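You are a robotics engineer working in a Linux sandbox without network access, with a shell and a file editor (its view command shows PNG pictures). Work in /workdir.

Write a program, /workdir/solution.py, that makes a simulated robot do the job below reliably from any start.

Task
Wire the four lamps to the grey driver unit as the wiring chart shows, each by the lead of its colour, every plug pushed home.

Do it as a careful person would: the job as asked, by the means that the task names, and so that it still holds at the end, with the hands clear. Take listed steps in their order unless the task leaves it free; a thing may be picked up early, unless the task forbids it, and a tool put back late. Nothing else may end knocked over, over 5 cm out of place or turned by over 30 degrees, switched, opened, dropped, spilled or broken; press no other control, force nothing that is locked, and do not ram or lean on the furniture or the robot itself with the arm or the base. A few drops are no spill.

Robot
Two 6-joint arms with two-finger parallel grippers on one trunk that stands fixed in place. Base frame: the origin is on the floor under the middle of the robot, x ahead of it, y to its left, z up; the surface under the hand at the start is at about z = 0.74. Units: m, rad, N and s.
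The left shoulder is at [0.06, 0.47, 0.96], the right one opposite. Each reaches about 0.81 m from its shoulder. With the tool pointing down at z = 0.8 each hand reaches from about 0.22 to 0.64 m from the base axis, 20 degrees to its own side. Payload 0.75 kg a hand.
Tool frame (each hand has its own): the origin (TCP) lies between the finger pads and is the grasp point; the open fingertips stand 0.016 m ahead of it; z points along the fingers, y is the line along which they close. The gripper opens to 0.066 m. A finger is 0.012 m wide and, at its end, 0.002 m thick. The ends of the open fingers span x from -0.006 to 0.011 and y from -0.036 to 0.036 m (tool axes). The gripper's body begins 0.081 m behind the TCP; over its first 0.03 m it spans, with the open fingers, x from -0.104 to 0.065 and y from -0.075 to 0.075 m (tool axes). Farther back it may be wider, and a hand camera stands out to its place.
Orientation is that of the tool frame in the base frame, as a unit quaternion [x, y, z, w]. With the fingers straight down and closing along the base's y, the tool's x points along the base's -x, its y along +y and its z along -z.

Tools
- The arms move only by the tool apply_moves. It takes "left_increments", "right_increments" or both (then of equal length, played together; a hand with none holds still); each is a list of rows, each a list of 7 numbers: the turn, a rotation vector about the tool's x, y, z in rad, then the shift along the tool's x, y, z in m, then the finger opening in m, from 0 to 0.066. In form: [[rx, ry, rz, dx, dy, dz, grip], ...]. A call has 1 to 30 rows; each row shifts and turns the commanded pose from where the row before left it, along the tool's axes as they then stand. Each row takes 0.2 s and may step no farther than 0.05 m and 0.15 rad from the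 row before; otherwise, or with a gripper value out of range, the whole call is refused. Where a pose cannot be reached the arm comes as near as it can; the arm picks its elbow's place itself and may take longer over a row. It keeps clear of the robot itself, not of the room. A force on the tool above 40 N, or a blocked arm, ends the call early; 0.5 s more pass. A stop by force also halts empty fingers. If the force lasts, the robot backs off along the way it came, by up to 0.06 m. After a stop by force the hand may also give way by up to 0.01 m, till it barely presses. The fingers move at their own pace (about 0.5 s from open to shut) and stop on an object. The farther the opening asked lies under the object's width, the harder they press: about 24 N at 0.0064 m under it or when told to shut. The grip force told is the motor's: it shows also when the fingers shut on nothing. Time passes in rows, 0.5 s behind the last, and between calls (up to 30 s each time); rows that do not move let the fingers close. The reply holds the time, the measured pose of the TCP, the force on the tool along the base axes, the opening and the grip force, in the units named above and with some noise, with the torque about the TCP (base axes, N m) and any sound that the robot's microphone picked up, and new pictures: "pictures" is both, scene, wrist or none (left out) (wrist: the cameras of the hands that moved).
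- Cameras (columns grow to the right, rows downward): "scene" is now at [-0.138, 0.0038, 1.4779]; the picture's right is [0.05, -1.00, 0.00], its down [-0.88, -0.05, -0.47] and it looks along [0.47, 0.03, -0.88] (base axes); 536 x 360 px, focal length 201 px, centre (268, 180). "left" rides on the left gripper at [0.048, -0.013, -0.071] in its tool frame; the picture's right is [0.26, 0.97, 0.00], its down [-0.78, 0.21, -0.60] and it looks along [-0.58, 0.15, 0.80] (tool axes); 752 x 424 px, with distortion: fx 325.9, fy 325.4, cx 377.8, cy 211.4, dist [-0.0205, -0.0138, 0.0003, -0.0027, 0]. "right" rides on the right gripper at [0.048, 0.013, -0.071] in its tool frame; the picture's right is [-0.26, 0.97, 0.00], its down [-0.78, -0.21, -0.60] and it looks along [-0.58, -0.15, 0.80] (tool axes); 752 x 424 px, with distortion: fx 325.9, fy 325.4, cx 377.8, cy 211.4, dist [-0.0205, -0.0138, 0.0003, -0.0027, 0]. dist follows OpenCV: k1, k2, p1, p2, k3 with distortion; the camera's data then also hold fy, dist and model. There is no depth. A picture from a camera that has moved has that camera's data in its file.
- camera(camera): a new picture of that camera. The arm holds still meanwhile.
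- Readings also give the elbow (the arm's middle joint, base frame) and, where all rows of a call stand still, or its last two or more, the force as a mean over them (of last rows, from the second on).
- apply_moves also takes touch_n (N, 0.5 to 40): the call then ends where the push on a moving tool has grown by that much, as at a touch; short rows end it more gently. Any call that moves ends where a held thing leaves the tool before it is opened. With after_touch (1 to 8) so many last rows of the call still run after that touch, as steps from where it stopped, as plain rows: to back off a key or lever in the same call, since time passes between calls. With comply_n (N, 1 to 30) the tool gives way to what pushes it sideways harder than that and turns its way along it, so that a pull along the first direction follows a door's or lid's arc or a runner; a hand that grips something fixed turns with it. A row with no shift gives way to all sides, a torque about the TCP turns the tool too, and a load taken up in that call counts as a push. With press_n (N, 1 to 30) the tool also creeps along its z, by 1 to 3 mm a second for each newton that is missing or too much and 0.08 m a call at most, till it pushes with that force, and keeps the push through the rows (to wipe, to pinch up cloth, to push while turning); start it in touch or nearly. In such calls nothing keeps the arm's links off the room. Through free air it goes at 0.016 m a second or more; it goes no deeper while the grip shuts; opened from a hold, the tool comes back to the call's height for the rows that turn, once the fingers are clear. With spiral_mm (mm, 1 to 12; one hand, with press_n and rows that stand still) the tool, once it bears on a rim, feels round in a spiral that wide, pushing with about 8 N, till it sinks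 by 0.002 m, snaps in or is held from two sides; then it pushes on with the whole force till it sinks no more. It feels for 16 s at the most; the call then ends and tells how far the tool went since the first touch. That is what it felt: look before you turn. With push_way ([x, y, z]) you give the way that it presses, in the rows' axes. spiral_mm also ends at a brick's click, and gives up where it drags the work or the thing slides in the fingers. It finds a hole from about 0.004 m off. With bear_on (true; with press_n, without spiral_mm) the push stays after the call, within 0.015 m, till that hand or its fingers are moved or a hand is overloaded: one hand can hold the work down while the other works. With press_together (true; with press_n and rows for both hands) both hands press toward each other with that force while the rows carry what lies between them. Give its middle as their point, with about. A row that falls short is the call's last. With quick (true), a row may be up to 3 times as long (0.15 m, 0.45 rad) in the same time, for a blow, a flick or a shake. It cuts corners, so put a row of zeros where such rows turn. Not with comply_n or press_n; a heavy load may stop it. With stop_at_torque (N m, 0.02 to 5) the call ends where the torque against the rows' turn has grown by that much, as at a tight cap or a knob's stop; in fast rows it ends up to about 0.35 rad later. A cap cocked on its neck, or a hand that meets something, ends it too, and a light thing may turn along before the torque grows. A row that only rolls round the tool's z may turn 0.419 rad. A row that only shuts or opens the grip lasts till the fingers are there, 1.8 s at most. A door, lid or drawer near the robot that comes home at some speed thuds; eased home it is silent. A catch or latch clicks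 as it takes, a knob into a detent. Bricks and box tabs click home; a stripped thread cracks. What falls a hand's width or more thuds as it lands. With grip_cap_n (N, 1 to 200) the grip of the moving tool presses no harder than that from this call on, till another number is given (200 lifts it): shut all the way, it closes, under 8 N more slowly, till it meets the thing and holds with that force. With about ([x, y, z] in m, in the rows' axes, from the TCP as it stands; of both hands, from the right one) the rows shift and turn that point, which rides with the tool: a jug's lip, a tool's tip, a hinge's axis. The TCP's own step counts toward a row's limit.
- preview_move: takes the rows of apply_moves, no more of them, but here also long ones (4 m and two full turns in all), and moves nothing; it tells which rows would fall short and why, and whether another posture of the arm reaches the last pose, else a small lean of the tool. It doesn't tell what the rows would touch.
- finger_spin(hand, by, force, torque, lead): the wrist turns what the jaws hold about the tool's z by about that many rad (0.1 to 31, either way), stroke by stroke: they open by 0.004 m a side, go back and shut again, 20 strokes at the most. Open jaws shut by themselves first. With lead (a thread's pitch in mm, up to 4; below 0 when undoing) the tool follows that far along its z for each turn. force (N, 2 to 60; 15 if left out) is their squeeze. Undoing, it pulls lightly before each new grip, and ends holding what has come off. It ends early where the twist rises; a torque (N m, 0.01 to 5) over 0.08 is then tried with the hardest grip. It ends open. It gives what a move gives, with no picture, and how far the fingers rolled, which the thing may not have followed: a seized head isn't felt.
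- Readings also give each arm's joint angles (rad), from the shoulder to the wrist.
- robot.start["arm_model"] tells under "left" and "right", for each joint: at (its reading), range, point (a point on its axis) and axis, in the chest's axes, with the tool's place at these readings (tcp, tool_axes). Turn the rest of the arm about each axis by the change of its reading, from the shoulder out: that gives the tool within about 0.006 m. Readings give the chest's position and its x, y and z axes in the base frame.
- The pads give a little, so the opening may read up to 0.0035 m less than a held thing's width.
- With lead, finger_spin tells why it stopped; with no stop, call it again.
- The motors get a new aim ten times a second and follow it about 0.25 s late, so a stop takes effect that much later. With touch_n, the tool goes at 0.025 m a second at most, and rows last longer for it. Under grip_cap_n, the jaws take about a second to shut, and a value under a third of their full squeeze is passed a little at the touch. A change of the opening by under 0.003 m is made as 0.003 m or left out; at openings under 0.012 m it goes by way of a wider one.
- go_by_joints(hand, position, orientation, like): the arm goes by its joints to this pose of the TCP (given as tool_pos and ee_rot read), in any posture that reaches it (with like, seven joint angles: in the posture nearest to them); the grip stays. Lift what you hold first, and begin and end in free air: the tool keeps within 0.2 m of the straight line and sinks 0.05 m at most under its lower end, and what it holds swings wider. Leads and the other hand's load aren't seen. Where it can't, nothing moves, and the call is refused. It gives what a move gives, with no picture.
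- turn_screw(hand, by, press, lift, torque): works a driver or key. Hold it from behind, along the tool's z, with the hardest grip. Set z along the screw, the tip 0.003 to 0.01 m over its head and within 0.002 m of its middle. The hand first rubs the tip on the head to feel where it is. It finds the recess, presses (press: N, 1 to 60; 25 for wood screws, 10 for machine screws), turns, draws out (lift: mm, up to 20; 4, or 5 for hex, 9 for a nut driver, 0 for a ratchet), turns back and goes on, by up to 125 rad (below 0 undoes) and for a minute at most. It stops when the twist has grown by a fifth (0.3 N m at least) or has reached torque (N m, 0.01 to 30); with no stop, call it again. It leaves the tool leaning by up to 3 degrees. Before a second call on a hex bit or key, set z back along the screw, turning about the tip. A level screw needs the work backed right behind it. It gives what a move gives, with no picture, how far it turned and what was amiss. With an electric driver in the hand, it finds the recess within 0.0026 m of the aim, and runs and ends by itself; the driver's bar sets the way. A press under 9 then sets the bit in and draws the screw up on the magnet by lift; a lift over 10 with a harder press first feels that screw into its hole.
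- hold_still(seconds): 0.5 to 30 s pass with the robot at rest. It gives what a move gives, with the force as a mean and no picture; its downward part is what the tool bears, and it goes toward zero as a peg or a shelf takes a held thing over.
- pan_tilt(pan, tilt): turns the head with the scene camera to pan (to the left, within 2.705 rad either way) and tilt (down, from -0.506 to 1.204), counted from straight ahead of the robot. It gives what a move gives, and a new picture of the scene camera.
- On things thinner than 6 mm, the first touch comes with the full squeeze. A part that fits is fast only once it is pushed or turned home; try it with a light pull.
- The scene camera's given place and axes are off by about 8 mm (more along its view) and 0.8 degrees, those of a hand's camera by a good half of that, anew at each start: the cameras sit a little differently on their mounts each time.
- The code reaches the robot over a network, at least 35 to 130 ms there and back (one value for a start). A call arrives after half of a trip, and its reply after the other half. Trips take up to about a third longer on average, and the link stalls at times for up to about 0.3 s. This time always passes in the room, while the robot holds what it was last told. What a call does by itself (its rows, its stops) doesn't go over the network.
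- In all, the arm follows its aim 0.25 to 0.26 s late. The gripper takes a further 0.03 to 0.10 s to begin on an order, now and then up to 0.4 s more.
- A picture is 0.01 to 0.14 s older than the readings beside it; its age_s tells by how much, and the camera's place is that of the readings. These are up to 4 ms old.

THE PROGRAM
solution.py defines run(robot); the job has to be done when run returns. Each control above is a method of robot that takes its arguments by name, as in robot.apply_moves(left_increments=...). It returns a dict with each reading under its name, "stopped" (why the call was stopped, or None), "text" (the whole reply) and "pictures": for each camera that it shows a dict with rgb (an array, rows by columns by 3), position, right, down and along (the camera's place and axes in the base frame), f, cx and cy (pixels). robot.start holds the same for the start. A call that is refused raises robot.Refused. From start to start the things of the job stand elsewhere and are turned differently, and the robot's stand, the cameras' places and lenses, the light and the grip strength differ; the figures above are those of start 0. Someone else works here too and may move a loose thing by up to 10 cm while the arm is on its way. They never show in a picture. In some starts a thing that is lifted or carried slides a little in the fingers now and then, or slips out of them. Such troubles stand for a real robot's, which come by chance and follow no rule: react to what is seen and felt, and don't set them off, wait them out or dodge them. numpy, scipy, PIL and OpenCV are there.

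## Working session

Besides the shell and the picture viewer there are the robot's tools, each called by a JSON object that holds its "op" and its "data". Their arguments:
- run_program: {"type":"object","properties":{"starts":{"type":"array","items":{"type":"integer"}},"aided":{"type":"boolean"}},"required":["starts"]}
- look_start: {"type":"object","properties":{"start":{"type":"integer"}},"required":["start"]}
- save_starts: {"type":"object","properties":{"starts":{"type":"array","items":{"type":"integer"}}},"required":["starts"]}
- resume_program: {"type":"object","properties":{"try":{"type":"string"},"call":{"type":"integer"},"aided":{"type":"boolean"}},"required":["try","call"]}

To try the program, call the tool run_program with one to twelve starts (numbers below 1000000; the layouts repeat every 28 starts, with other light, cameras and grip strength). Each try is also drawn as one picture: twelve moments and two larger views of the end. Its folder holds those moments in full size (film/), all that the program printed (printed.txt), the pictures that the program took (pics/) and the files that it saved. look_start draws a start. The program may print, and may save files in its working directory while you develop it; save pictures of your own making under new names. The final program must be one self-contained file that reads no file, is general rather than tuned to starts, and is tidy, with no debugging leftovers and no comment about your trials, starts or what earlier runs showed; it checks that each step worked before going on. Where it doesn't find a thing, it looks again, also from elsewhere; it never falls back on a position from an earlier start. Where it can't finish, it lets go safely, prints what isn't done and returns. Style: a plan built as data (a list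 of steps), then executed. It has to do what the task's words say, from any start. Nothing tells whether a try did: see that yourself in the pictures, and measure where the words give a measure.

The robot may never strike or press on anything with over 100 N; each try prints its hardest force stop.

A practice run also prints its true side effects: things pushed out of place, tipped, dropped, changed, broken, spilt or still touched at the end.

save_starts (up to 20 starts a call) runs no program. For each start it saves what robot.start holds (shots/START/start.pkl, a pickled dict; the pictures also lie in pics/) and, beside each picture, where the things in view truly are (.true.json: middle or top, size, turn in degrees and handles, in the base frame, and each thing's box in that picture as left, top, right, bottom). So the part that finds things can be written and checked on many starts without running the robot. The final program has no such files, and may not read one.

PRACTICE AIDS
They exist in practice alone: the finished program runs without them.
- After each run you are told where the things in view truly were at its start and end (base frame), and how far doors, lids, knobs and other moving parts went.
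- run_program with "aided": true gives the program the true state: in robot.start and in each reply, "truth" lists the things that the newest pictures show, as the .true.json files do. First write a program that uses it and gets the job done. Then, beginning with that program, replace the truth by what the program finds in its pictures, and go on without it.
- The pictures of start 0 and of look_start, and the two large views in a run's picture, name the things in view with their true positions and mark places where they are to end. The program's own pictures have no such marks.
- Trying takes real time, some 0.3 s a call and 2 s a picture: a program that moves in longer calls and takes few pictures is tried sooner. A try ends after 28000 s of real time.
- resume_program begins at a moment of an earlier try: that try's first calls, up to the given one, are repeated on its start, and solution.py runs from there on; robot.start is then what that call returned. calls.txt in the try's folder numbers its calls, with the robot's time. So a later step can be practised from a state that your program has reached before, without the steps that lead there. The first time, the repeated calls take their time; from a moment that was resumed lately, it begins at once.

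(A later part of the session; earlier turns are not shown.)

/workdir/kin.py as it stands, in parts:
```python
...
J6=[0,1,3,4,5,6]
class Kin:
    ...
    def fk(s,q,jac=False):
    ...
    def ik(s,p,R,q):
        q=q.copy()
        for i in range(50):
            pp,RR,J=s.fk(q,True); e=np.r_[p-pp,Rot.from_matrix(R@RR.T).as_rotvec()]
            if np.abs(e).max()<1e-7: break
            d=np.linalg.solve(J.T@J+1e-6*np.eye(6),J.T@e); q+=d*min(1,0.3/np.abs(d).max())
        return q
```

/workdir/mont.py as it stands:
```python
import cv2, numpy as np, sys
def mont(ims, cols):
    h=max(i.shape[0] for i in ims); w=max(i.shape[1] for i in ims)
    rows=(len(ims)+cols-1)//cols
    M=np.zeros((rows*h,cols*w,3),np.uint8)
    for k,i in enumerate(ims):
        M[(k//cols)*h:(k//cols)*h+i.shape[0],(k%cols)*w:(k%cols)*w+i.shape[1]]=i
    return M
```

View /workdir/v/b.png

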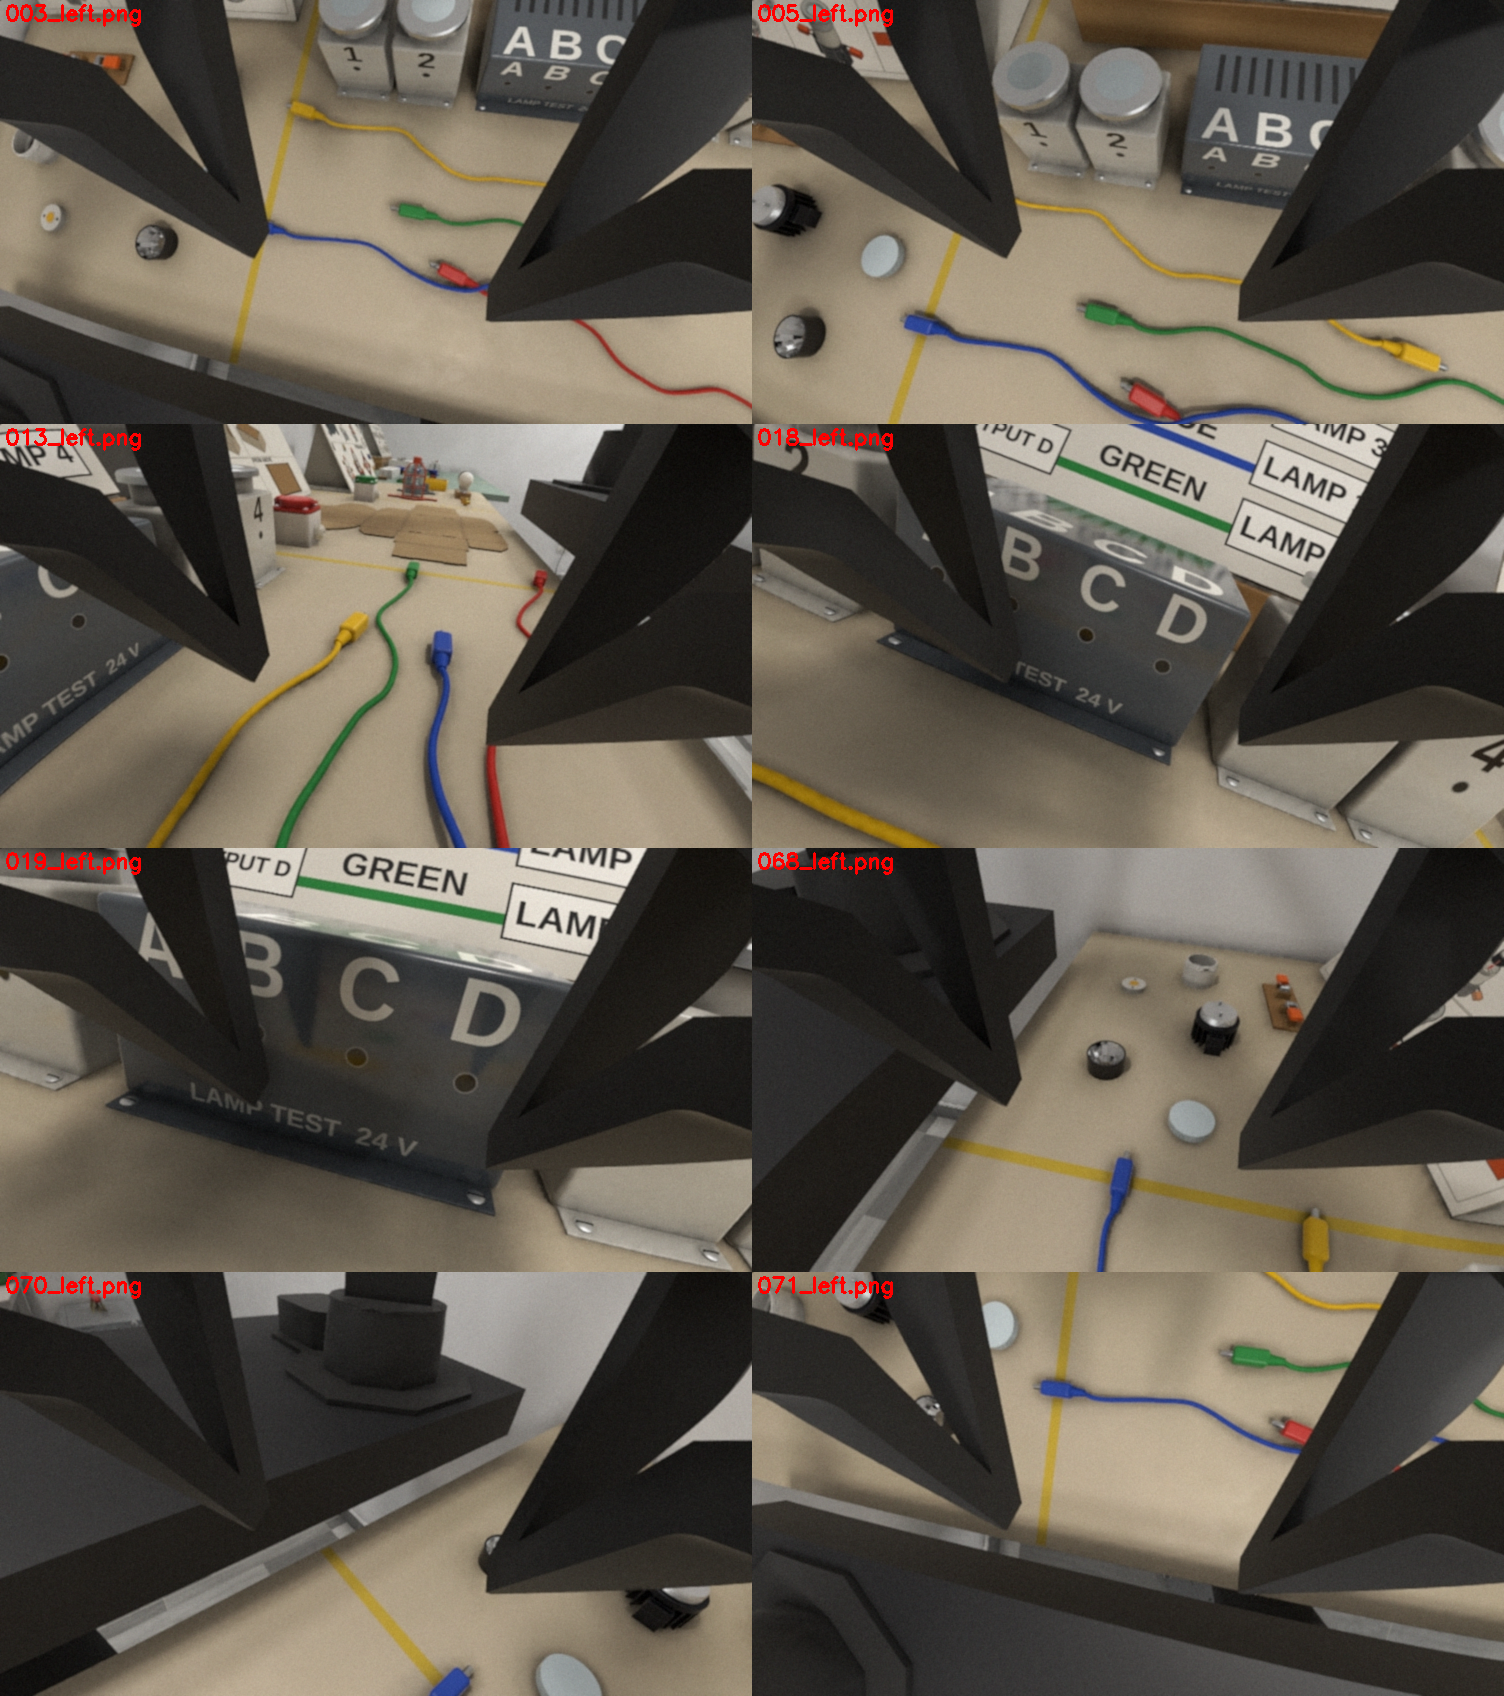

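```bash
cd /workdir; cat > fitarm.py <<'E'
from kin import *
from scipy.optimize import least_squares
D=pickle.load(open('runs/005_start0/sfm.pkl','rb')); S=pickle.load(open('shots/0/start.pkl','rb'))
K={h:Kin(S['arm_model'][h]) for h in ('left','right')}
np.set_printoptions(precision=2)
items=[]
for i,(tag,h,cp,cR,r,P) in enumerate(D['V']):
    if D['cnt'][i]<40: continue
    q=np.array(r[h+'_joint angles'])[J6]; p=np.array(r[h+'_tool_pos']); R=Rot.from_quat(r[h+'_ee_rot']).as_matrix()
    q=K[h].ik(p,R,q); qc=K[h].ik(cp,cR,q)
    p,R,J=K[h].fk(q,True)
    Rm=R.T@D['Rc'][i]; tm=R.T@(D['C0'][i]-p)
    # gravity levers
    pc=p-R[:,2]*0.11
    tau=(J[:3].T+np.cross(J[3:].T,pc-p))@np.array([0,0,-1.])
    items.append((i,h,q,qc-q,Rm,tm,tau,tag))
print(np.array([it[5] for it in items if it[1]=='left']).mean(0)*1e3)
def model(v,it,mode):
    i,h,q,e,Rm,tm,tau,tag=it
    o=7+(0 if h=='left' else 24)
    dq=v[o:o+6].copy()
    if 'g' in mode: dq+=v[o+12:o+18]*tau
    if 'e' in mode: dq+=v[o+18:o+24]*np.tanh((e-E0[h])/0.003)
    p,R=K[h].fk(q+dq)
    return p+R@(tm+v[o+9:o+12]), R@Rot.from_rotvec(v[o+6:o+9]).as_matrix()@Rm
E0={h:np.mean([it[3] for it in items if it[1]==h],0) for h in K}
print({h:E0[h]*1e3 for h in K},{h:np.std([it[3] for it in items if it[1]==h],0)*1e3 for h in K})
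for mode in ('','g','ge'):
    def res(v,raw=False):
        G=Rot.from_rotvec(v[:3]).as_matrix(); out=[]; c0=np.array([0.5,0,0.8])
        for it in items:
            c,R=model(v,it,mode); Cs=G@(D['C'][it[0]]-c0)*(1+v[6])+c0+v[3:6]; Rs=G@D['R'][it[0]]
            out.append(np.r_[(Cs-c)*1e3,np.degrees(Rot.from_matrix(Rs@R.T).as_rotvec())*4])
        if raw: return np.array(out)
        pr=np.tile(np.r_[[.05]*6,[.008]*3,[.004]*3,[.3]*6,[.02]*6],2)
        return np.r_[np.ravel(out),v[7:]/pr]
    o=least_squares(res,np.zeros(7+48),loss='soft_l1'); r=res(o.x,True)
    print('mode',mode,'rms mm',np.sqrt((r[:,:3]**2).mean(0)),'deg',np.sqrt((r[:,3:]**2).mean(0))/4,'G',np.degrees(o.x[:3]),o.x[3:6]*1e3,'scale',o.x[6])
    for k,h in enumerate(K):
        v=o.x[7+24*k:31+24*k]; print(h,'dq',np.degrees(v[:6]),'mount',np.degrees(v[6:9]),v[9:12]*1e3,'g deg/m',np.degrees(v[12:18]),'b',np.degrees(v[18:]))
for it,x in zip(items,r):
    if it[1]=='left': print(it[0],it[7],x[:3],x[3:]/4)
pickle.dump(o.x[:7],open('G.pkl','wb'))
E
time python3 fitarm.py
```

```text
[ 48.01 -12.66 -70.43]
{'left': array([-0.7 , -2.59, -4.4 , -2.34,  1.09,  0.48]), 'right': array([-2.43, -4.69, -3.5 , -8.56,  1.33,  1.86])} {'left': array([ 3.91, 11.75,  9.73,  5.1 ,  4.15,  7.01]), 'right': array([ 5.46, 11.41,  9.89,  4.08,  6.29,  6.18])}
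mode  rms mm [0.4  0.36 1.84] deg [0.09 0.24 0.1 ] G [ 0.63 -0.39 -2.11] [ 0.89 -0.6   0.27] scale -0.0017612642524010408
left dq [ 0.37  0.23  0.09 -2.    0.24 -1.48] mount [0.29 0.11 0.04] [-4.71  0.75  2.94] g deg/m [-0. -0.  0.  0. -0. -0.] b [-0. -0.  0. -0.  0.  0.]
right dq [-0.05 -0.05  0.28  1.36 -1.1   1.66] mount [ 0.47 -0.43  0.03] [ 1.77  1.07 -3.83] g deg/m [0. 0. 0. 0. 0. 0.] b [0. 0. 0. 0. 0. 0.]
mode g rms mm [0.37 0.34 1.84] deg [0.09 0.25 0.1 ] G [ 0.65 -0.41 -2.1 ] [ 1.28 -0.41 -0.41] scale -0.002728966036179866
left dq [ 0.32  0.46 -0.25 -2.02  0.22 -1.51] mount [0.3  0.06 0.04] [-4.73  0.6   3.06] g deg/m [ 0.   -0.27  1.15  1.39 -1.7  -0.01] b [ 0.  0.  0.  0. -0. -0.]
right dq [-0.07  0.44 -0.34  1.36 -1.18  1.62] mount [ 0.46 -0.46  0.03] [ 1.85  1.03 -3.47] g deg/m [-0.   -0.76  1.83  1.56  3.12 -0.  ] b [0. 0. 0. 0. 0. 0.]
mode ge rms mm [0.34 0.34 1.85] deg [0.09 0.24 0.1 ] G [ 0.65 -0.4  -2.12] [ 1.03 -0.53 -0.38] scale -0.002710978003499693
left dq [ 0.34  0.45 -0.25 -2.03  0.24 -1.5 ] mount [0.31 0.07 0.04] [-4.68  0.55  2.97] g deg/m [ 0.   -0.25  1.16  1.37 -2.44 -0.01] b [ 0.   -0.   -0.01  0.   -0.02 -0.  ]
right dq [-0.05  0.43 -0.24  1.37 -1.19  1.66] mount [ 0.47 -0.46  0.03] [ 1.88  0.87 -3.58] g deg/m [ 0.   -0.77  1.55  1.12  2.87 -0.  ] b [ 0.01  0.   -0.03 -0.02 -0.03 -0.02]
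0  [-0.2  -0.5   0.38] [0.07 0.01 0.01]
3  [-0.1  -0.38 -0.24] [-0.01  0.05  0.07]
4  [ 0.25  0.28 -0.24] [-0.02  0.03  0.05]
5  [-0.02  0.18  0.39] [ 0.03 -0.01  0.  ]
9  [-0.09 -0.29  0.45] [0.1  0.23 0.01]
10  [0.46 0.02 0.13] [-0.14 -0.04 -0.12]
11  [0.01 0.15 0.09] [0.02 0.06 0.02]
12  [ 0.16  0.13 -0.03] [-0.08 -0.    0.15]
13  [ 0.19  0.08 -0.25] [ 0.03 -0.   -0.01]
14  [-0.47  0.13 -0.15] [ 0.06  0.16 -0.22]
15  [-0.03  0.05 -0.01] [-0.05 -0.02 -0.02]
16  [-0.24 -0.41  0.  ] [ 0.26 -0.13 -0.16]
17  [ 0.1  -0.22 -0.01] [-0.1   0.   -0.03]
18  [ 0.46 -0.11  0.15] [0.02 0.03 0.05]
19  [-0.07  0.    0.48] [-0.02 -0.04  0.03]
20  [0.44 0.07 0.04] [0.04 0.03 0.03]
21  [-0.29 -0.09 -0.4 ] [-0.3  -0.03  0.01]
22  [ 0.18  0.07 -0.17] [ 0.05 -0.03  0.07]
23  [-0.45  0.55 -0.29] [-0.26 -0.08 -0.04]
24  [-0.02 -0.16 -0.37] [-0.06 -0.15  0.  ]
25  [-0.    0.33  0.12] [-0.02  0.04 -0.06]
28  [-0.01  0.14  0.05] [ 0.03 -0.04 -0.04]
29 rep [0.1  0.07 0.04] [ 0.01 -0.01 -0.02]
30 rep [0.04 0.06 0.08] [ 0.02 -0.02 -0.05]
31 rep [ 0.2   0.13 -0.22] [ 0.02 -0.01 -0.01]
32 rep [-0.07 -0.26 -0.25] [ 0.02 -0.02  0.01]
33 rep [-0.12 -0.13 -0.01] [ 0.02 -0.02 -0.02]
34 rep [-0.04 -0.03  0.19] [ 0.    0.01 -0.03]
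35 rep [-0.08  0.07  0.  ] [0.07 0.06 0.17]
36 rep [-0.07  0.19  0.01] [ 0.01  0.   -0.02]
37 rep [-0.04 -0.02 -0.17] [ 0.04 -0.07 -0.03]
38 rep [-0.02 -0.23 -0.06] [0.01 0.03 0.02]
39 rep [0.02 0.21 0.37] [ 0.05  0.   -0.03]
40 rep [-0.15 -0.04 -0.01] [-0.01  0.02 -0.01]
real	0m38.992s
user	0m43.709s
sys	0m0.200s
```

```bash
cd /workdir; cat > rect.py <<'E'
from kin import *
import cv2
from mont import mont
D=pickle.load(open('runs/005_start0/sfm.pkl','rb')); v=pickle.load(open('G.pkl','rb'))
G=Rot.from_rotvec(v[:3]).as_matrix(); c0=np.array([0.5,0,0.8])
tf=lambda X:(X-c0)@G.T*(1+v[6])+c0+v[3:6]
C=tf(D['C']); R=G@D['R']; X=tf(D['X'])[D['good']>=4]
V=D['V']
mask={}
for h in ('left','right'):
    st=np.array([cv2.cvtColor(v_[5]['rgb'],cv2.COLOR_RGB2GRAY) for v_ in V if v_[1]==h])
    mask[h]=cv2.erode((np.percentile(st,85,axis=0)>85).astype(np.uint8),np.ones((9,9)))
def proj(i,W):
    P=V[i][5]; Y=(W-C[i])@R[i]; z=np.maximum(Y[...,2],1e-3); x=Y[...,0]/z; y=Y[...,1]/z; r2=np.minimum(x*x+y*y,2.5); k1,k2,p1,p2,_=P['dist']; f=1+k1*r2+k2*r2*r2
    return np.stack([P['f']*(x*f+2*p1*x*y+p2*(r2+2*x*x))+P['cx']-0.5,P['fy']*(y*f+p1*(r2+2*y*y)+2*p2*x*y)+P['cy']-0.5],-1)
def warp(i,W):
    uv=proj(i,W).astype(np.float32)
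    return cv2.remap(V[i][5]['rgb'],uv,None,cv2.INTER_CUBIC), cv2.remap(mask[V[i][1]],uv,None,cv2.INTER_NEAREST)>0
def grid(o,a,b,w,h,res):
    u,v=np.meshgrid(np.arange(w)*res,np.arange(h)*res); return np.array(o)+u[...,None]*np.array(a)+v[...,None]*np.array(b)
def mosaic(W,ids):
    st=[]
    for i in ids:
        im,m=warp(i,W); im=im.astype(np.float32); im[~m]=np.nan; st.append(im)
    return np.nan_to_num(np.nanmedian(st,0)).astype(np.uint8)
E
python3 - <<'E' 2>&1 | grep -v Warn
import sys; sys.path.insert(0,'/workdir')
from rect import *
s=X[(X[:,0]<0.57)&(X[:,0]>0.48)&(X[:,2]>0.745)&(abs(X[:,1]-0.04)<0.22)]
s=s[np.argsort(-s[:,1])]
for y0,y1 in ((0.19,0.26),(0.115,0.19),(0.04,0.11),(-0.03,0.04),(-0.1,-0.03),(-0.18,-0.1)):
    t=s[(s[:,1]>y0)&(s[:,1]<y1)&(s[:,2]<0.805)]; print(y0,y1,np.sort(np.round(t[:,0]*1e3,1)))
ch=X[(X[:,0]>0.6)&(abs(X[:,1]-0.04)<0.15)&(X[:,2]>0.79)]
A=np.c_[np.ones(len(ch)),ch[:,1],ch[:,2]-0.8]; k=np.ones(len(ch),bool)
for it in range(5):
    c=np.linalg.lstsq(A[k],ch[k,0],rcond=None)[0]; k=abs(A@c-ch[:,0])<0.003
print('chart',c,k.sum(),len(k))
E
```

```text
0.19 0.26 [500.2 501.  502.5 502.5 502.7 503. ]
0.115 0.19 [500.8 502.8 502.9 506.7 516. ]
0.04 0.11 [501.4 501.4 501.7 501.7 501.8 501.9 502.1 502.2 502.2 502.3 502.4 502.4 502.4 502.4 502.4 502.4 502.5 502.5 502.5 502.5 502.5 502.6 502.6 502.6 502.6 502.6 502.6 502.6
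 502.6 502.6 502.7 502.7 502.7 502.7 502.7 502.7 502.7 502.7 502.7 502.7 502.7 502.7 502.7 502.7 502.7 502.7 502.7 502.7 502.7 502.7 502.7 502.7 502.8 502.8 502.8 502.8
 502.8 502.8 502.8 502.8 502.8 502.8 502.8 502.8 502.8 502.8 502.8 502.8 502.8 502.8 502.8 502.8 502.8 502.8 502.8 502.8 502.8 502.8 502.9 502.9 502.9 502.9 502.9 502.9
 502.9 502.9 502.9 502.9 503.  503.  503.  503.  503.  503.  503.1 503.1 503.2 503.2 503.2 503.3 503.3 503.3 503.4 503.4 503.5 503.9 504.5 504.5 506.3 527.4 527.5]
-0.03 0.04 [501.8 501.9 502.  502.2 502.4 502.4 502.4 502.5 502.5 502.5 502.6 502.6 502.6 502.6 502.6 502.6 502.7 502.7 502.7 502.7 502.7 502.7 502.8 502.8 502.8 502.8 502.8 502.8
 502.9 502.9 502.9 502.9 502.9 502.9 502.9 502.9 502.9 502.9 502.9 502.9 502.9 502.9 502.9 502.9 502.9 503.  503.  503.  503.  503.  503.  503.  503.  503.  503.  503.
 503.  503.  503.  503.  503.  503.  503.  503.  503.  503.  503.1 503.1 503.1 503.1 503.1 503.1 503.1 503.2 503.2 503.2 503.2 503.2 503.3 503.3 503.3 503.3 503.3 503.3
 503.3 503.7 504.2]
-0.1 -0.03 [502.6 502.8 502.8 502.9 502.9 503.3 503.5 503.8 503.8]
-0.18 -0.1 [503.1 503.3 503.4 503.4 503.5 503.5 503.7 503.7 503.7 503.8 503.9 503.9 503.9 503.9]
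chart [ 0.6592 -0.0015  0.5803] 229 234
```

```bash
cd /workdir; python3 - <<'E' 2>&1 | grep -v -e Warn -e nanmed
import sys; sys.path.insert(0,'/workdir')
from rect import *
ids=[i for i in range(len(V)) if D['cnt'][i]>=40 and C[i][2]<0.93]
res=0.00025
W=grid([0.5029,0.27,0.84],[0.003,-1,0],[0,0,-1],1840,440,res); W[...,0]-=0.0007
M=mosaic(W,ids)
for y in np.arange(0.26,-0.19,-0.02):
    u=int(round((0.27-y)/res)); cv2.line(M,(u,425),(u,440),(255,0,0)); cv2.putText(M,'%d'%round(y*1e3),(u-15,420),0,0.4,(255,0,0))
for z in np.arange(0.74,0.84,0.01):
    u=int(round((0.84-z)/res)); cv2.line(M,(0,u),(15,u),(255,0,0)); cv2.putText(M,'%d'%round(z*1e3),(17,u+4),0,0.4,(255,0,0))
ids=[i for i in range(len(V)) if D['cnt'][i]>=30 and C[i][2]>0.9]
n=np.array([0.5803,0,1]); n/=np.linalg.norm(n)
W=grid(np.array([0.6592,0.27,0.8])+n*0.27,[0,-1,0],-n,920,640,0.0005)
M2=mosaic(W,ids)
W=grid([0.64,0.27,0.74],[0,-1,0],[-1,0,0],920,640,0.0005)
M3=mosaic(W,[0,3,44,47,28,72])
cv2.imwrite('v/a.png',np.vstack([M,np.hstack([M2,M3])])[...,::-1])
E
```

```text
(no output)
```

View /workdir/v/a.png

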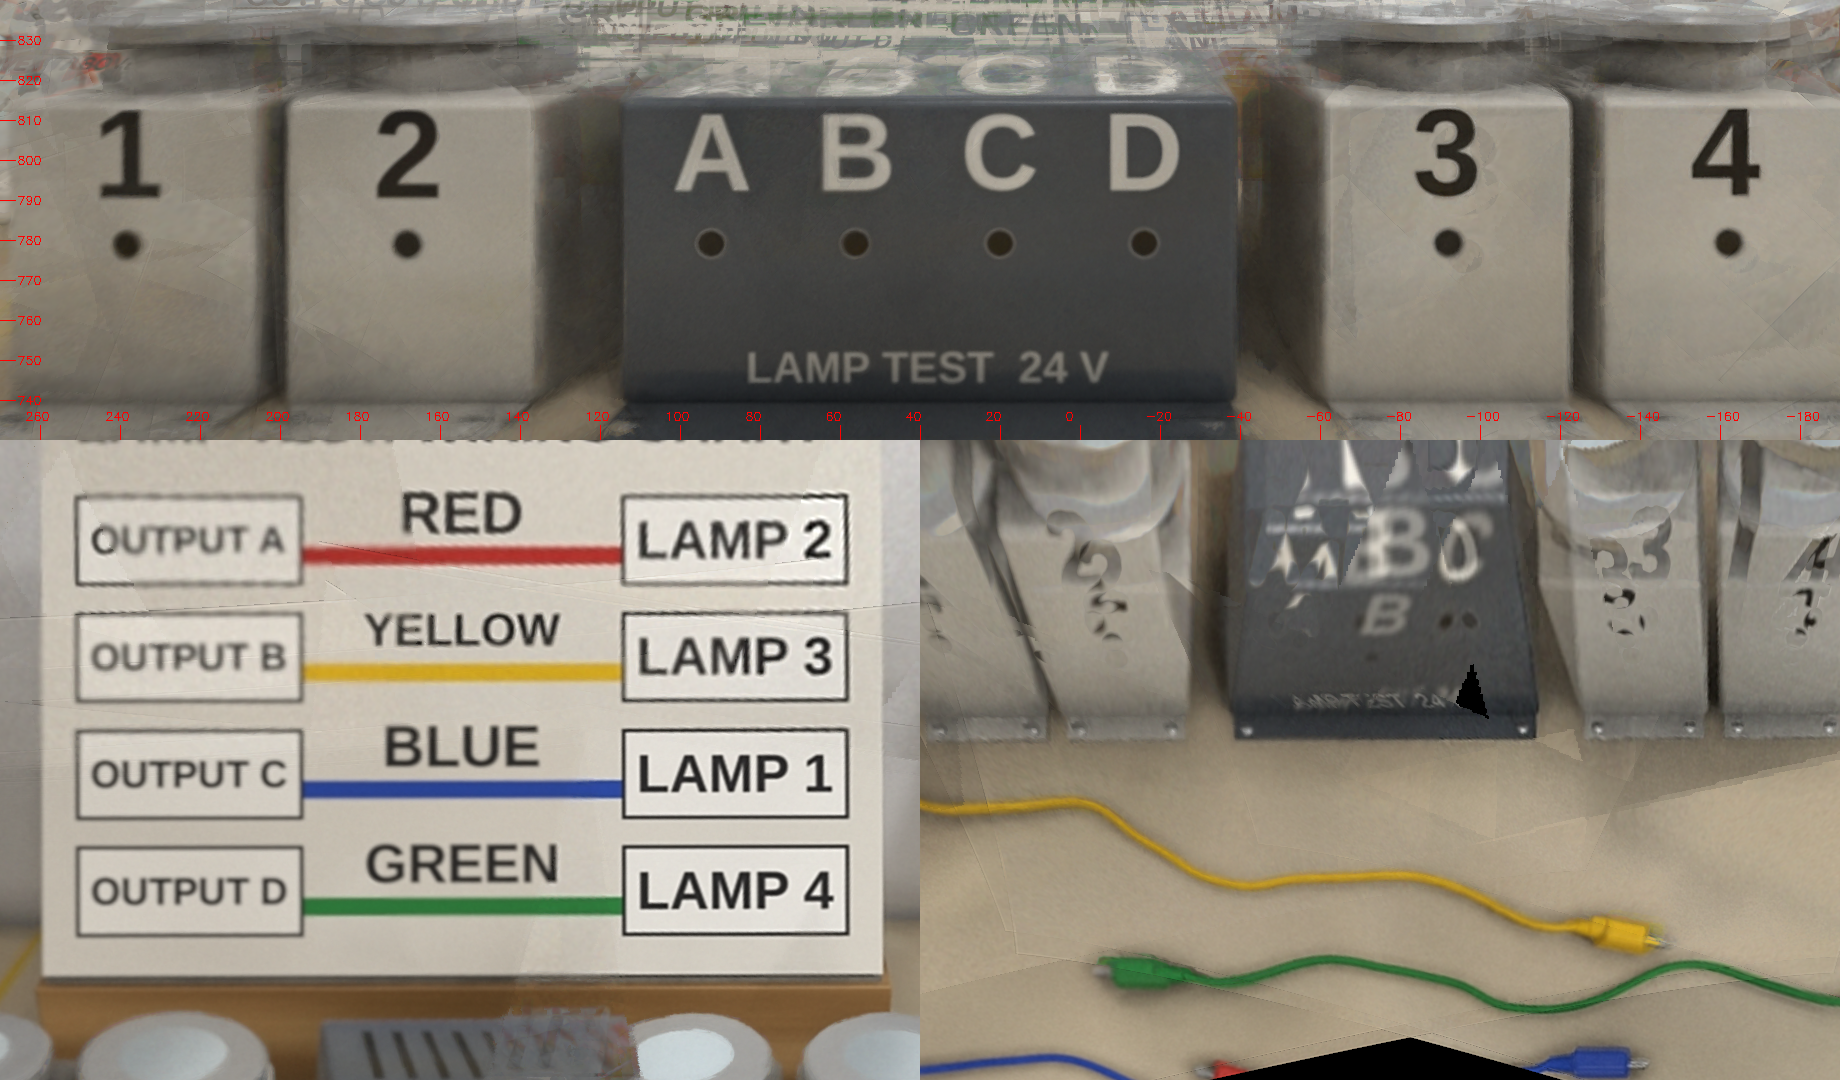

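```bash
cd /workdir; cat > lib1.py <<'E'
import numpy as np, cv2, pickle, time
from scipy.spatial.transform import Rotation as Rot
np.set_printoptions(precision=4, suppress=True, linewidth=160)
J6=[0,1,3,4,5,6]
DOWN = np.array([[-1.,0,0],[0,1,0],[0,0,-1]])
def rv(v): return Rot.from_rotvec(v).as_matrix()
def lg(R): return Rot.from_matrix(R).as_rotvec()
def ori(yaw=0,tilt=0,roll=0):
    return rv([0,0,np.radians(yaw)])@rv([np.radians(roll),0,0])@rv([0,-np.radians(tilt),0])@DOWN
LOG=[]; OUT=open('out.txt','w')
def say(*a): print(*a,file=OUT,flush=True)
class Kin:
    def __init__(s,m,chest=(0,0,0.96)):
        s.at=np.array(m['at'])[J6]; s.pt=np.array(m['point'])[J6]+chest; s.ax=np.array(m['axis'])[J6]; s.ax/=np.linalg.norm(s.ax,axis=1)[:,None]
        s.tcp=np.array(m['tcp'])+chest; s.R0=Rot.from_matrix(np.array(m['tool_axes']).T).as_matrix(); s.rng=np.array(m['range'])[J6]
    def fk(s,q,jac=False):
        R=np.eye(3); t=np.zeros(3); A=[];P=[]
        Rs=Rot.from_rotvec(s.ax*(q-s.at)[:,None]).as_matrix()
        for j in range(6):
            A.append(R@s.ax[j]); P.append(R@s.pt[j]+t)
            t=t+R@(s.pt[j]-Rs[j]@s.pt[j]); R=R@Rs[j]
        p=R@s.tcp+t; Rt=R@s.R0
        if not jac: return p,Rt
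        A=np.array(A);P=np.array(P)
        return p,Rt,np.vstack([np.cross(A,p-P).T,A.T])
    def ik(s,p,R,q):
        q=q.copy()
        for i in range(60):
            pp,RR,J=s.fk(q,True); e=np.r_[p-pp,lg(R@RR.T)]
            if np.abs(e).max()<1e-6: break
            d=np.linalg.solve(J.T@J+1e-6*np.eye(6),J.T@e); q+=d*min(1,0.3/np.abs(d).max())
        return q
CAL={'left':np.radians([0.37,0.23,0.09,-2.,0.24,-1.48]),'right':np.radians([-0.05,-0.05,0.28,1.36,-1.1,1.66])}
class Arm:
    def __init__(s,robot,name):
        s.robot=robot; s.name=name; s.K=Kin(robot.start['arm_model'][name]) if 'arm_model' in robot.start else None; s.dq=CAL[name]
        s.take(robot.start); s.sync(); s.grip=robot.start[name+'_opening']; s.grip=min(s.grip,0.066)
    def sync(s): s.cp=s.rp.copy(); s.cR=s.rR.copy()
    def take(s,r):
        s.r=r; s.rp=np.array(r[s.name+'_tool_pos']); s.rR=Rot.from_quat(r[s.name+'_ee_rot']).as_matrix()
        s.q=s.K.ik(s.rp,s.rR,np.array(r[s.name+'_joint angles'])[J6]); s.F=np.array(r[s.name+'_force'])
        s.p,s.R=s.K.fk(s.q+s.dq)
    def rows(s,p,R,step=0.03,astep=0.12,n=None):
        w=lg(s.cR.T@R)
        n=n or max(1,int(np.ceil(np.linalg.norm(p-s.cp)/step)),int(np.ceil(np.linalg.norm(w)/astep)))
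        out=[]; Rk=s.cR; d=(np.array(p)-s.cp)/n
        for k in range(n):
            out.append([*map(float,w/n),*map(float,Rk.T@d),s.grip]); Rk=Rk@rv(w/n)
        s.cp=np.array(p,float); s.cR=R.copy()
        return out
    def play(s,rows,pics=None,tag='',**kw):
        while rows:
            k=dict(kw)
            if pics and len(rows)<=30: k['pictures']=pics
            r=s.robot.apply_moves(**{s.name+'_increments':rows[:30]},**k); rows=rows[30:]
        s.take(r); s.show(tag); LOG.append((tag,s.name,s.cp.copy(),s.cR.copy(),r))
        return r
    def go(s,p,R,still=0,step=0.03,grip=None,**kw):
        if grip is not None: s.grip=grip
        s.goal=np.array(p,float)
        pc,Rc=s.K.fk(s.K.ik(s.goal,R,s.q+s.dq)-s.dq)
        return s.play(s.rows(pc,Rc,step=step)+[[0,0,0,0,0,0,s.grip]]*still,**kw)
    def by(s,d,still=0,step=0.03,grip=None,**kw):
        if grip is not None: s.grip=grip
        return s.play(s.rows(s.cp+d,s.cR,step=step)+[[0,0,0,0,0,0,s.grip]]*still,**kw)
    def show(s,tag=''):
        r=s.r; e=s.K.ik(s.cp,s.cR,s.q)-s.q
        say(tag,s.name[0],'t',r['clock'],'p',np.round(s.p*1e3,1),'lag',np.round((s.cp-s.rp)*1e3,1),'e',np.round(e*1e3).astype(int),'F',s.F,'o',r[s.name+'_opening'],r[s.name+'_grip_force'],r['stopped'] or '',*[l for l in r['text'].split('\n') if not l.startswith(('left','right','clock','chest','head','pictures','truth'))])
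def save(): pickle.dump(LOG,open('log.pkl','wb'))
def truth(r,name,near):
    T=[t for t in r.get('truth',[]) if t['name']==name]
    if T:
        t=min(T,key=lambda t:np.linalg.norm(np.array(t['centre'])-near)); say('   truth',t['centre'],t['yaw'],t['tilt'],t['foot_top_z']); return np.array(t['centre'])
E
cat lib1.py - > solution.py <<'E'
def run(robot):
    L=Arm(robot,'left'); R=Arm(robot,'right')
    R.go([0.33,-0.30,1.0],ori(0,0))
    O=ori(90,30); c=np.array([0.329,0.315,0.7465]); tcp=c-O@[0,0,0.008]
    L.go(tcp+[0,0,0.12],O,pics='wrist',still=1,grip=0.035)
    L.go(tcp+[0,0,0.05],O,pics='wrist',still=1)
    L.by(tcp+[0,0,0.03]-L.p,pics='wrist',still=1)
    for h in (0.02,0.012,0.006,0.002,-0.002,-0.005):
        L.by(tcp+[0,0,h]-L.p,still=1,tag='down')
    L.by(np.zeros(3),pics='wrist')
    r=L.by(np.zeros(3),grip=0.0,still=3,pics='wrist',tag='grip'); truth(r,'blue plug',c)
    r=L.by(np.array([0,0,0.04]),step=0.01,still=1,pics='wrist',tag='lift'); truth(r,'blue plug',c)
    O=ori(0,30); hole=np.array([0.5025,0.238,0.7795])
    r=L.go(hole+[-0.09,0,0.02],O,step=0.015,still=1,pics='both',tag='carry'); truth(r,'blue plug',L.p)
    R.go([0.40,0.05,0.83],ori(80,30),pics='wrist',still=1)
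    R.go([0.42,0.13,0.81],ori(90,35),pics='wrist',still=1)
    tcp=hole-O@[0,0,0.008]
    for d in (0.075,0.065,0.055,0.048,0.042,0.038,0.034):
        r=L.by(tcp+[-d,0,0]-L.p,still=1,tag='near',pics='wrist'); truth(r,'blue plug',L.p)
    R.by(np.zeros(3),pics='wrist')
    save()
E
```

```text
(no output)
```

{"op": "run_program", "data": {"starts": [0], "aided": true}}

```text
start 0: the program ran to its end; ended at 36 s after 24 calls; force stops 1, the hardest at 44 N; side effects: tr blue lead a is still touched; picture: runs/006_start0/film.png
truly, at the start (base frame, m): blue lead middle [0.322, 0.12, 0.745]; blue plug middle [0.329, 0.313, 0.746], turned -128.0 degrees; blue plug middle [0.327, -0.073, 0.746], turned -112.0 degrees; red lead middle [0.269, -0.079, 0.743]; red plug middle [0.319, 0.107, 0.746], turned -131.0 degrees; red plug middle [0.215, -0.264, 0.746], turned -66.0 degrees; green lead middle [0.368, -0.037, 0.743]; green plug middle [0.373, 0.155, 0.746], turned -124.0 degrees; green plug middle [0.359, -0.23, 0.746], turned -49.0 degrees; yellow lead middle [0.431, 0.107, 0.743]; yellow plug middle [0.466, 0.296, 0.746], turned -146.0 degrees; yellow plug middle [0.391, -0.082, 0.746], turned -61.0 degrees; frosted lens middle [0.378, 0.38, 0.746], turned -90.0 degrees; brown mailer left inner wall middle [0.343, -0.327, 0.741], turned to 0.0 degrees (shut 90.0, open 0.0); reflector middle [0.288, 0.435, 0.75], turned -90.0 degrees; bezel middle [0.488, 0.415, 0.75], turned -90.0 degrees
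truly, at the end (base frame, m): blue lead middle [0.348, 0.116, 0.755]; blue plug middle [0.468, 0.235, 0.776], turned -125.0 degrees; blue plug middle [0.327, -0.068, 0.746], turned -14.0 degrees; red lead middle [0.269, -0.079, 0.743]; red plug middle [0.322, 0.108, 0.746], turned -19.0 degrees; green lead middle [0.368, -0.037, 0.743]; green plug middle [0.373, 0.155, 0.746], turned -124.0 degrees; green plug middle [0.359, -0.23, 0.746], turned -49.0 degrees; yellow lead middle [0.431, 0.107, 0.743]; yellow plug middle [0.466, 0.296, 0.746], turned -146.0 degrees; yellow plug middle [0.391, -0.082, 0.746], turned -61.0 degrees; frosted lens middle [0.378, 0.38, 0.746], turned -90.0 degrees; bezel middle [0.488, 0.415, 0.75], turned -90.0 degrees; reflector middle [0.288, 0.435, 0.75], turned -90.0 degrees; heat sink middle [0.398, 0.515, 0.763], turned -90.0 degrees; wiring chart middle [0.757, 0.035, 0.933], turned -90.0 degrees
truly, parts that move: brown mailer left inner wall turns from 90 (shut) to 0 (open) degrees: 0 at the start, 0 to 0 on the way, 0 at the end; brown mailer left wall top turns from 90 (shut) to 0 (open) degrees: 0 at the start, 0 to 0 on the way, 0 at the end; brown mailer left outer wall turns from 90 (shut) to 0 (open) degrees: -0 at the start, -0 to -0 on the way, -0 at the end; socket lid turns from 0 (shut) to 115 (open) degrees: -0 at the start, -0 to -0 on the way, -0 at the end
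```

```bash
cd /workdir; cat runs/006_start0/out.txt | cut -c1-260; cat > sheet.py <<'E'
import cv2,glob,sys
from mont import mont
# usage: sheet.py run cols scale [x0 y0 x1 y1] names...
d=glob.glob(f'runs/{sys.argv[1]}*')[0]; cols=int(sys.argv[2]); sc=float(sys.argv[3]); a=sys.argv[4:]
box=None
if a and ',' in a[0]: box=[int(x) for x in a[0].split(',')]; a=a[1:]
fs=sorted(glob.glob(d+'/pics/*.png'))
if a: fs=[f for f in fs if any(f.split('/')[-1].startswith(x) for x in a)]
ims=[]
for f in fs:
    im=cv2.imread(f)
    if 'scene' not in f: im=im[::-1,::-1].copy()
    if box: im=im[box[1]:box[3],box[0]:box[2]]
    im=cv2.resize(im,None,fx=sc,fy=sc,interpolation=cv2.INTER_CUBIC if sc>1 else cv2.INTER_AREA)
    cv2.putText(im,f.split('/')[-1][:-4],(5,16),0,0.55,(0,0,255),2); ims.append(im)
cv2.imwrite('v/a.png',mont(ims,cols))
E
ls runs/006_start0/pics/*.png | xargs -n1 basename | tr '\n' ' '; python3 sheet.py 006 4 0.6 00{2,3,4,5,6,7,8,9} 01 02 03
```

```text
 r t 2.2 p [ 330.3 -297.2  999. ] lag [-0.3 -2.8  1. ] e [  0 -11   8 -11  -4  -1] F [6.3 6.  2. ] o 0.066 0.0 
 l t 6.1 p [329.7 305.1 878.2] lag [-0.7  5.9 -4.8] e [-8 11 11 -8 -2  4] F [ 1.2 -2.5  3.6] o 0.0349 0.0 
 l t 7.5 p [330.  305.9 807.9] lag [-1.   5.1 -4.6] e [-6 15  4 -7  2  4] F [ 0.9 -1.6  2.7] o 0.0349 0.0 
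 l t 8.6 p [329.1 310.5 782.8] lag [-1.3  5.5 -4. ] e [-6 15  2 -7  6  3] F [ 1.1 -1.3  2.8] o 0.0349 0.0 
down l t 9.6 p [329.4 311.  773.6] lag [-1.7  5.5 -4.2] e [-6 14  4 -5  2  3] F [ 0.9 -2.4  3. ] o 0.0349 0.1 
down l t 10.7 p [329.3 311.9 765. ] lag [-2.1  4.5 -3.8] e [-3 13  4 -6  4  9] F [-0.8  0.5  3.8] o 0.0349 0.1 
down l t 11.7 p [327.3 313.3 758.9] lag [-0.4  2.2 -3.3] e [-1 12 -1 -7  1  6] F [-3.1  3.5  3. ] o 0.0349 0.0 
down l t 12.8 p [328.1 313.3 757.2] lag [ 0.5 -0.1 -5. ] e [ 1 18 -7 -5 -5  9] F [-7.8  5.1  9.2] o 0.0342 0.1 
down l t 13.8 p [328.6 312.8 757.1] lag [  1.   -1.9 -10.7] e [  1  30  -8  -5 -27   2] F [-12.3   8.3  25.5] o 0.0331 0.0 
down l t 14.8 p [327.9 312.5 757.3] lag [  2.1  -3.4 -19.6] e [ -1  54 -13  -8 -54   5] F [-0.7 -1.5  3.2] o 0.0347 0.0 stopped in row 2 (left hand): the force on the tool passed its limit at 44 N (the readings are from after the stop); the commanded pose is n
 l t 15.7 p [327.9 312.5 757.4] lag [  2.1  -3.4 -19.7] e [ -1  54 -13  -8 -54   5] F [-1.1 -0.7  1.3] o 0.0347 0.0  stops so far: 1, the hardest at 44 N
grip l t 17.4 p [329.4 312.1 757.2] lag [  0.6  -3.  -19.5] e [  1  54 -12  -5 -49   6] F [-0.5  0.3  0.9] o 0.0122 23.5  stops so far: 1, the hardest at 44 N
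   truth [0.331, 0.313, 0.748] -127.0 91 [0.741, 0.755]
lift l t 19.2 p [328.6 312.6 792.5] lag [  1.6  -3.3 -14.6] e [  1  35  -2  -5 -49   1] F [ 5.3 -4.1 -4.3] o 0.0122 23.4  stops so far: 1, the hardest at 44 N
   truth [0.33, 0.314, 0.783] -112.0 92 [0.776, 0.79]
carry l t 22.9 p [411.  241.2 814.8] lag [  1.7  -3.  -15.2] e [ -3  44   2 -93 -46  96] F [ 4.4 -6.  -4.9] o 0.0122 23.9  stops so far: 1, the hardest at 44 N
   truth [0.414, 0.239, 0.805] -132.0 91 [0.798, 0.812]
 r t 26.5 p [400.7  46.5 826.7] lag [-0.7  3.5  3.3] e [  4  -3  -1   7 -10 -18] F [ -7.9 -10.9   2.6] o 0.066 0.1  stops so far: 1, the hardest at 44 N
 r t 27.9 p [420.6 122.2 805.6] lag [-0.5  7.8  4.2] e [   4   56 -120    3   43    2] F [-12.  -16.1   2.3] o 0.066 0.1  stops so far: 1, the hardest at 44 N
near l t 29.1 p [420.1 240.5 789.7] lag [  4.8  -5.8 -18.6] e [  -1   64  -22 -107  -34  116] F [-5.   3.8  3.6] o 0.012 23.9  stops so far: 1, the hardest at 44 N
   truth [0.424, 0.238, 0.78] -130.0 91 [0.773, 0.787]
near l t 30.2 p [433.9 237.9 786.9] lag [  4.2  -5.7 -19.2] e [   1   64  -22 -102  -32  106] F [-6.   3.6  2. ] o 0.012 24.2  stops so far: 1, the hardest at 44 N
   truth [0.438, 0.235, 0.777] -142.0 91 [0.771, 0.784]
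near l t 31.2 p [442.7 237.2 786.8] lag [  5.   -4.8 -19.6] e [ -2  65 -23 -98 -34 101] F [-6.6  3.8  2.7] o 0.012 24.0  stops so far: 1, the hardest at 44 N
   truth [0.446, 0.235, 0.777] -138.0 91 [0.77, 0.784]
near l t 32.3 p [451.2 238.9 785.8] lag [  4.3  -5.7 -19. ] e [  1  62 -22 -92 -35  96] F [-7.2  3.5  2.5] o 0.012 23.9  stops so far: 1, the hardest at 44 N
   truth [0.454, 0.236, 0.776] -130.0 90 [0.77, 0.783]
near l t 33.4 p [456.  237.2 786.1] lag [  4.7  -4.9 -18.7] e [  0  61 -24 -85 -31  89] F [-7.2  5.6  2.5] o 0.012 23.6  stops so far: 1, the hardest at 44 N
   truth [0.46, 0.235, 0.777] -135.0 90 [0.77, 0.783]
near l t 34.4 p [460.8 237.5 786.5] lag [  4.4  -4.4 -18.8] e [  0  60 -21 -85 -32  89] F [-6.9  4.5  1.7] o 0.012 23.5  stops so far: 1, the hardest at 44 N
   truth [0.464, 0.235, 0.777] -130.0 90 [0.77, 0.784]
near l t 35.5 p [464.1 238.1 785.6] lag [  4.8  -4.4 -18. ] e [ -1  58 -22 -78 -33  81] F [-7.9  4.5  2.1] o 0.012 23.7  stops so far: 1, the hardest at 44 N
   truth [0.468, 0.235, 0.776] -124.0 90 [0.77, 0.783]
 r t 36.3 p [420.4 123.2 806.6] lag [-0.3  6.8  3.3] e [   4   52 -108    2   39    3] F [ -7.6 -10.    2.1] o 0.066 0.0  stops so far: 1, the hardest at 44 N
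000_left.png 000_right.png 000_scene.png 002_left.png 004_left.png 005_left.png 013_left.png 014_left.png 016_left.png 017_left.png 017_scene.png 018_right.png 019_right.png 021_left.png 022_left.png 023_left.png 024_left.png 025_left.png 027_left.png 028_left.png 029_right.png 
```

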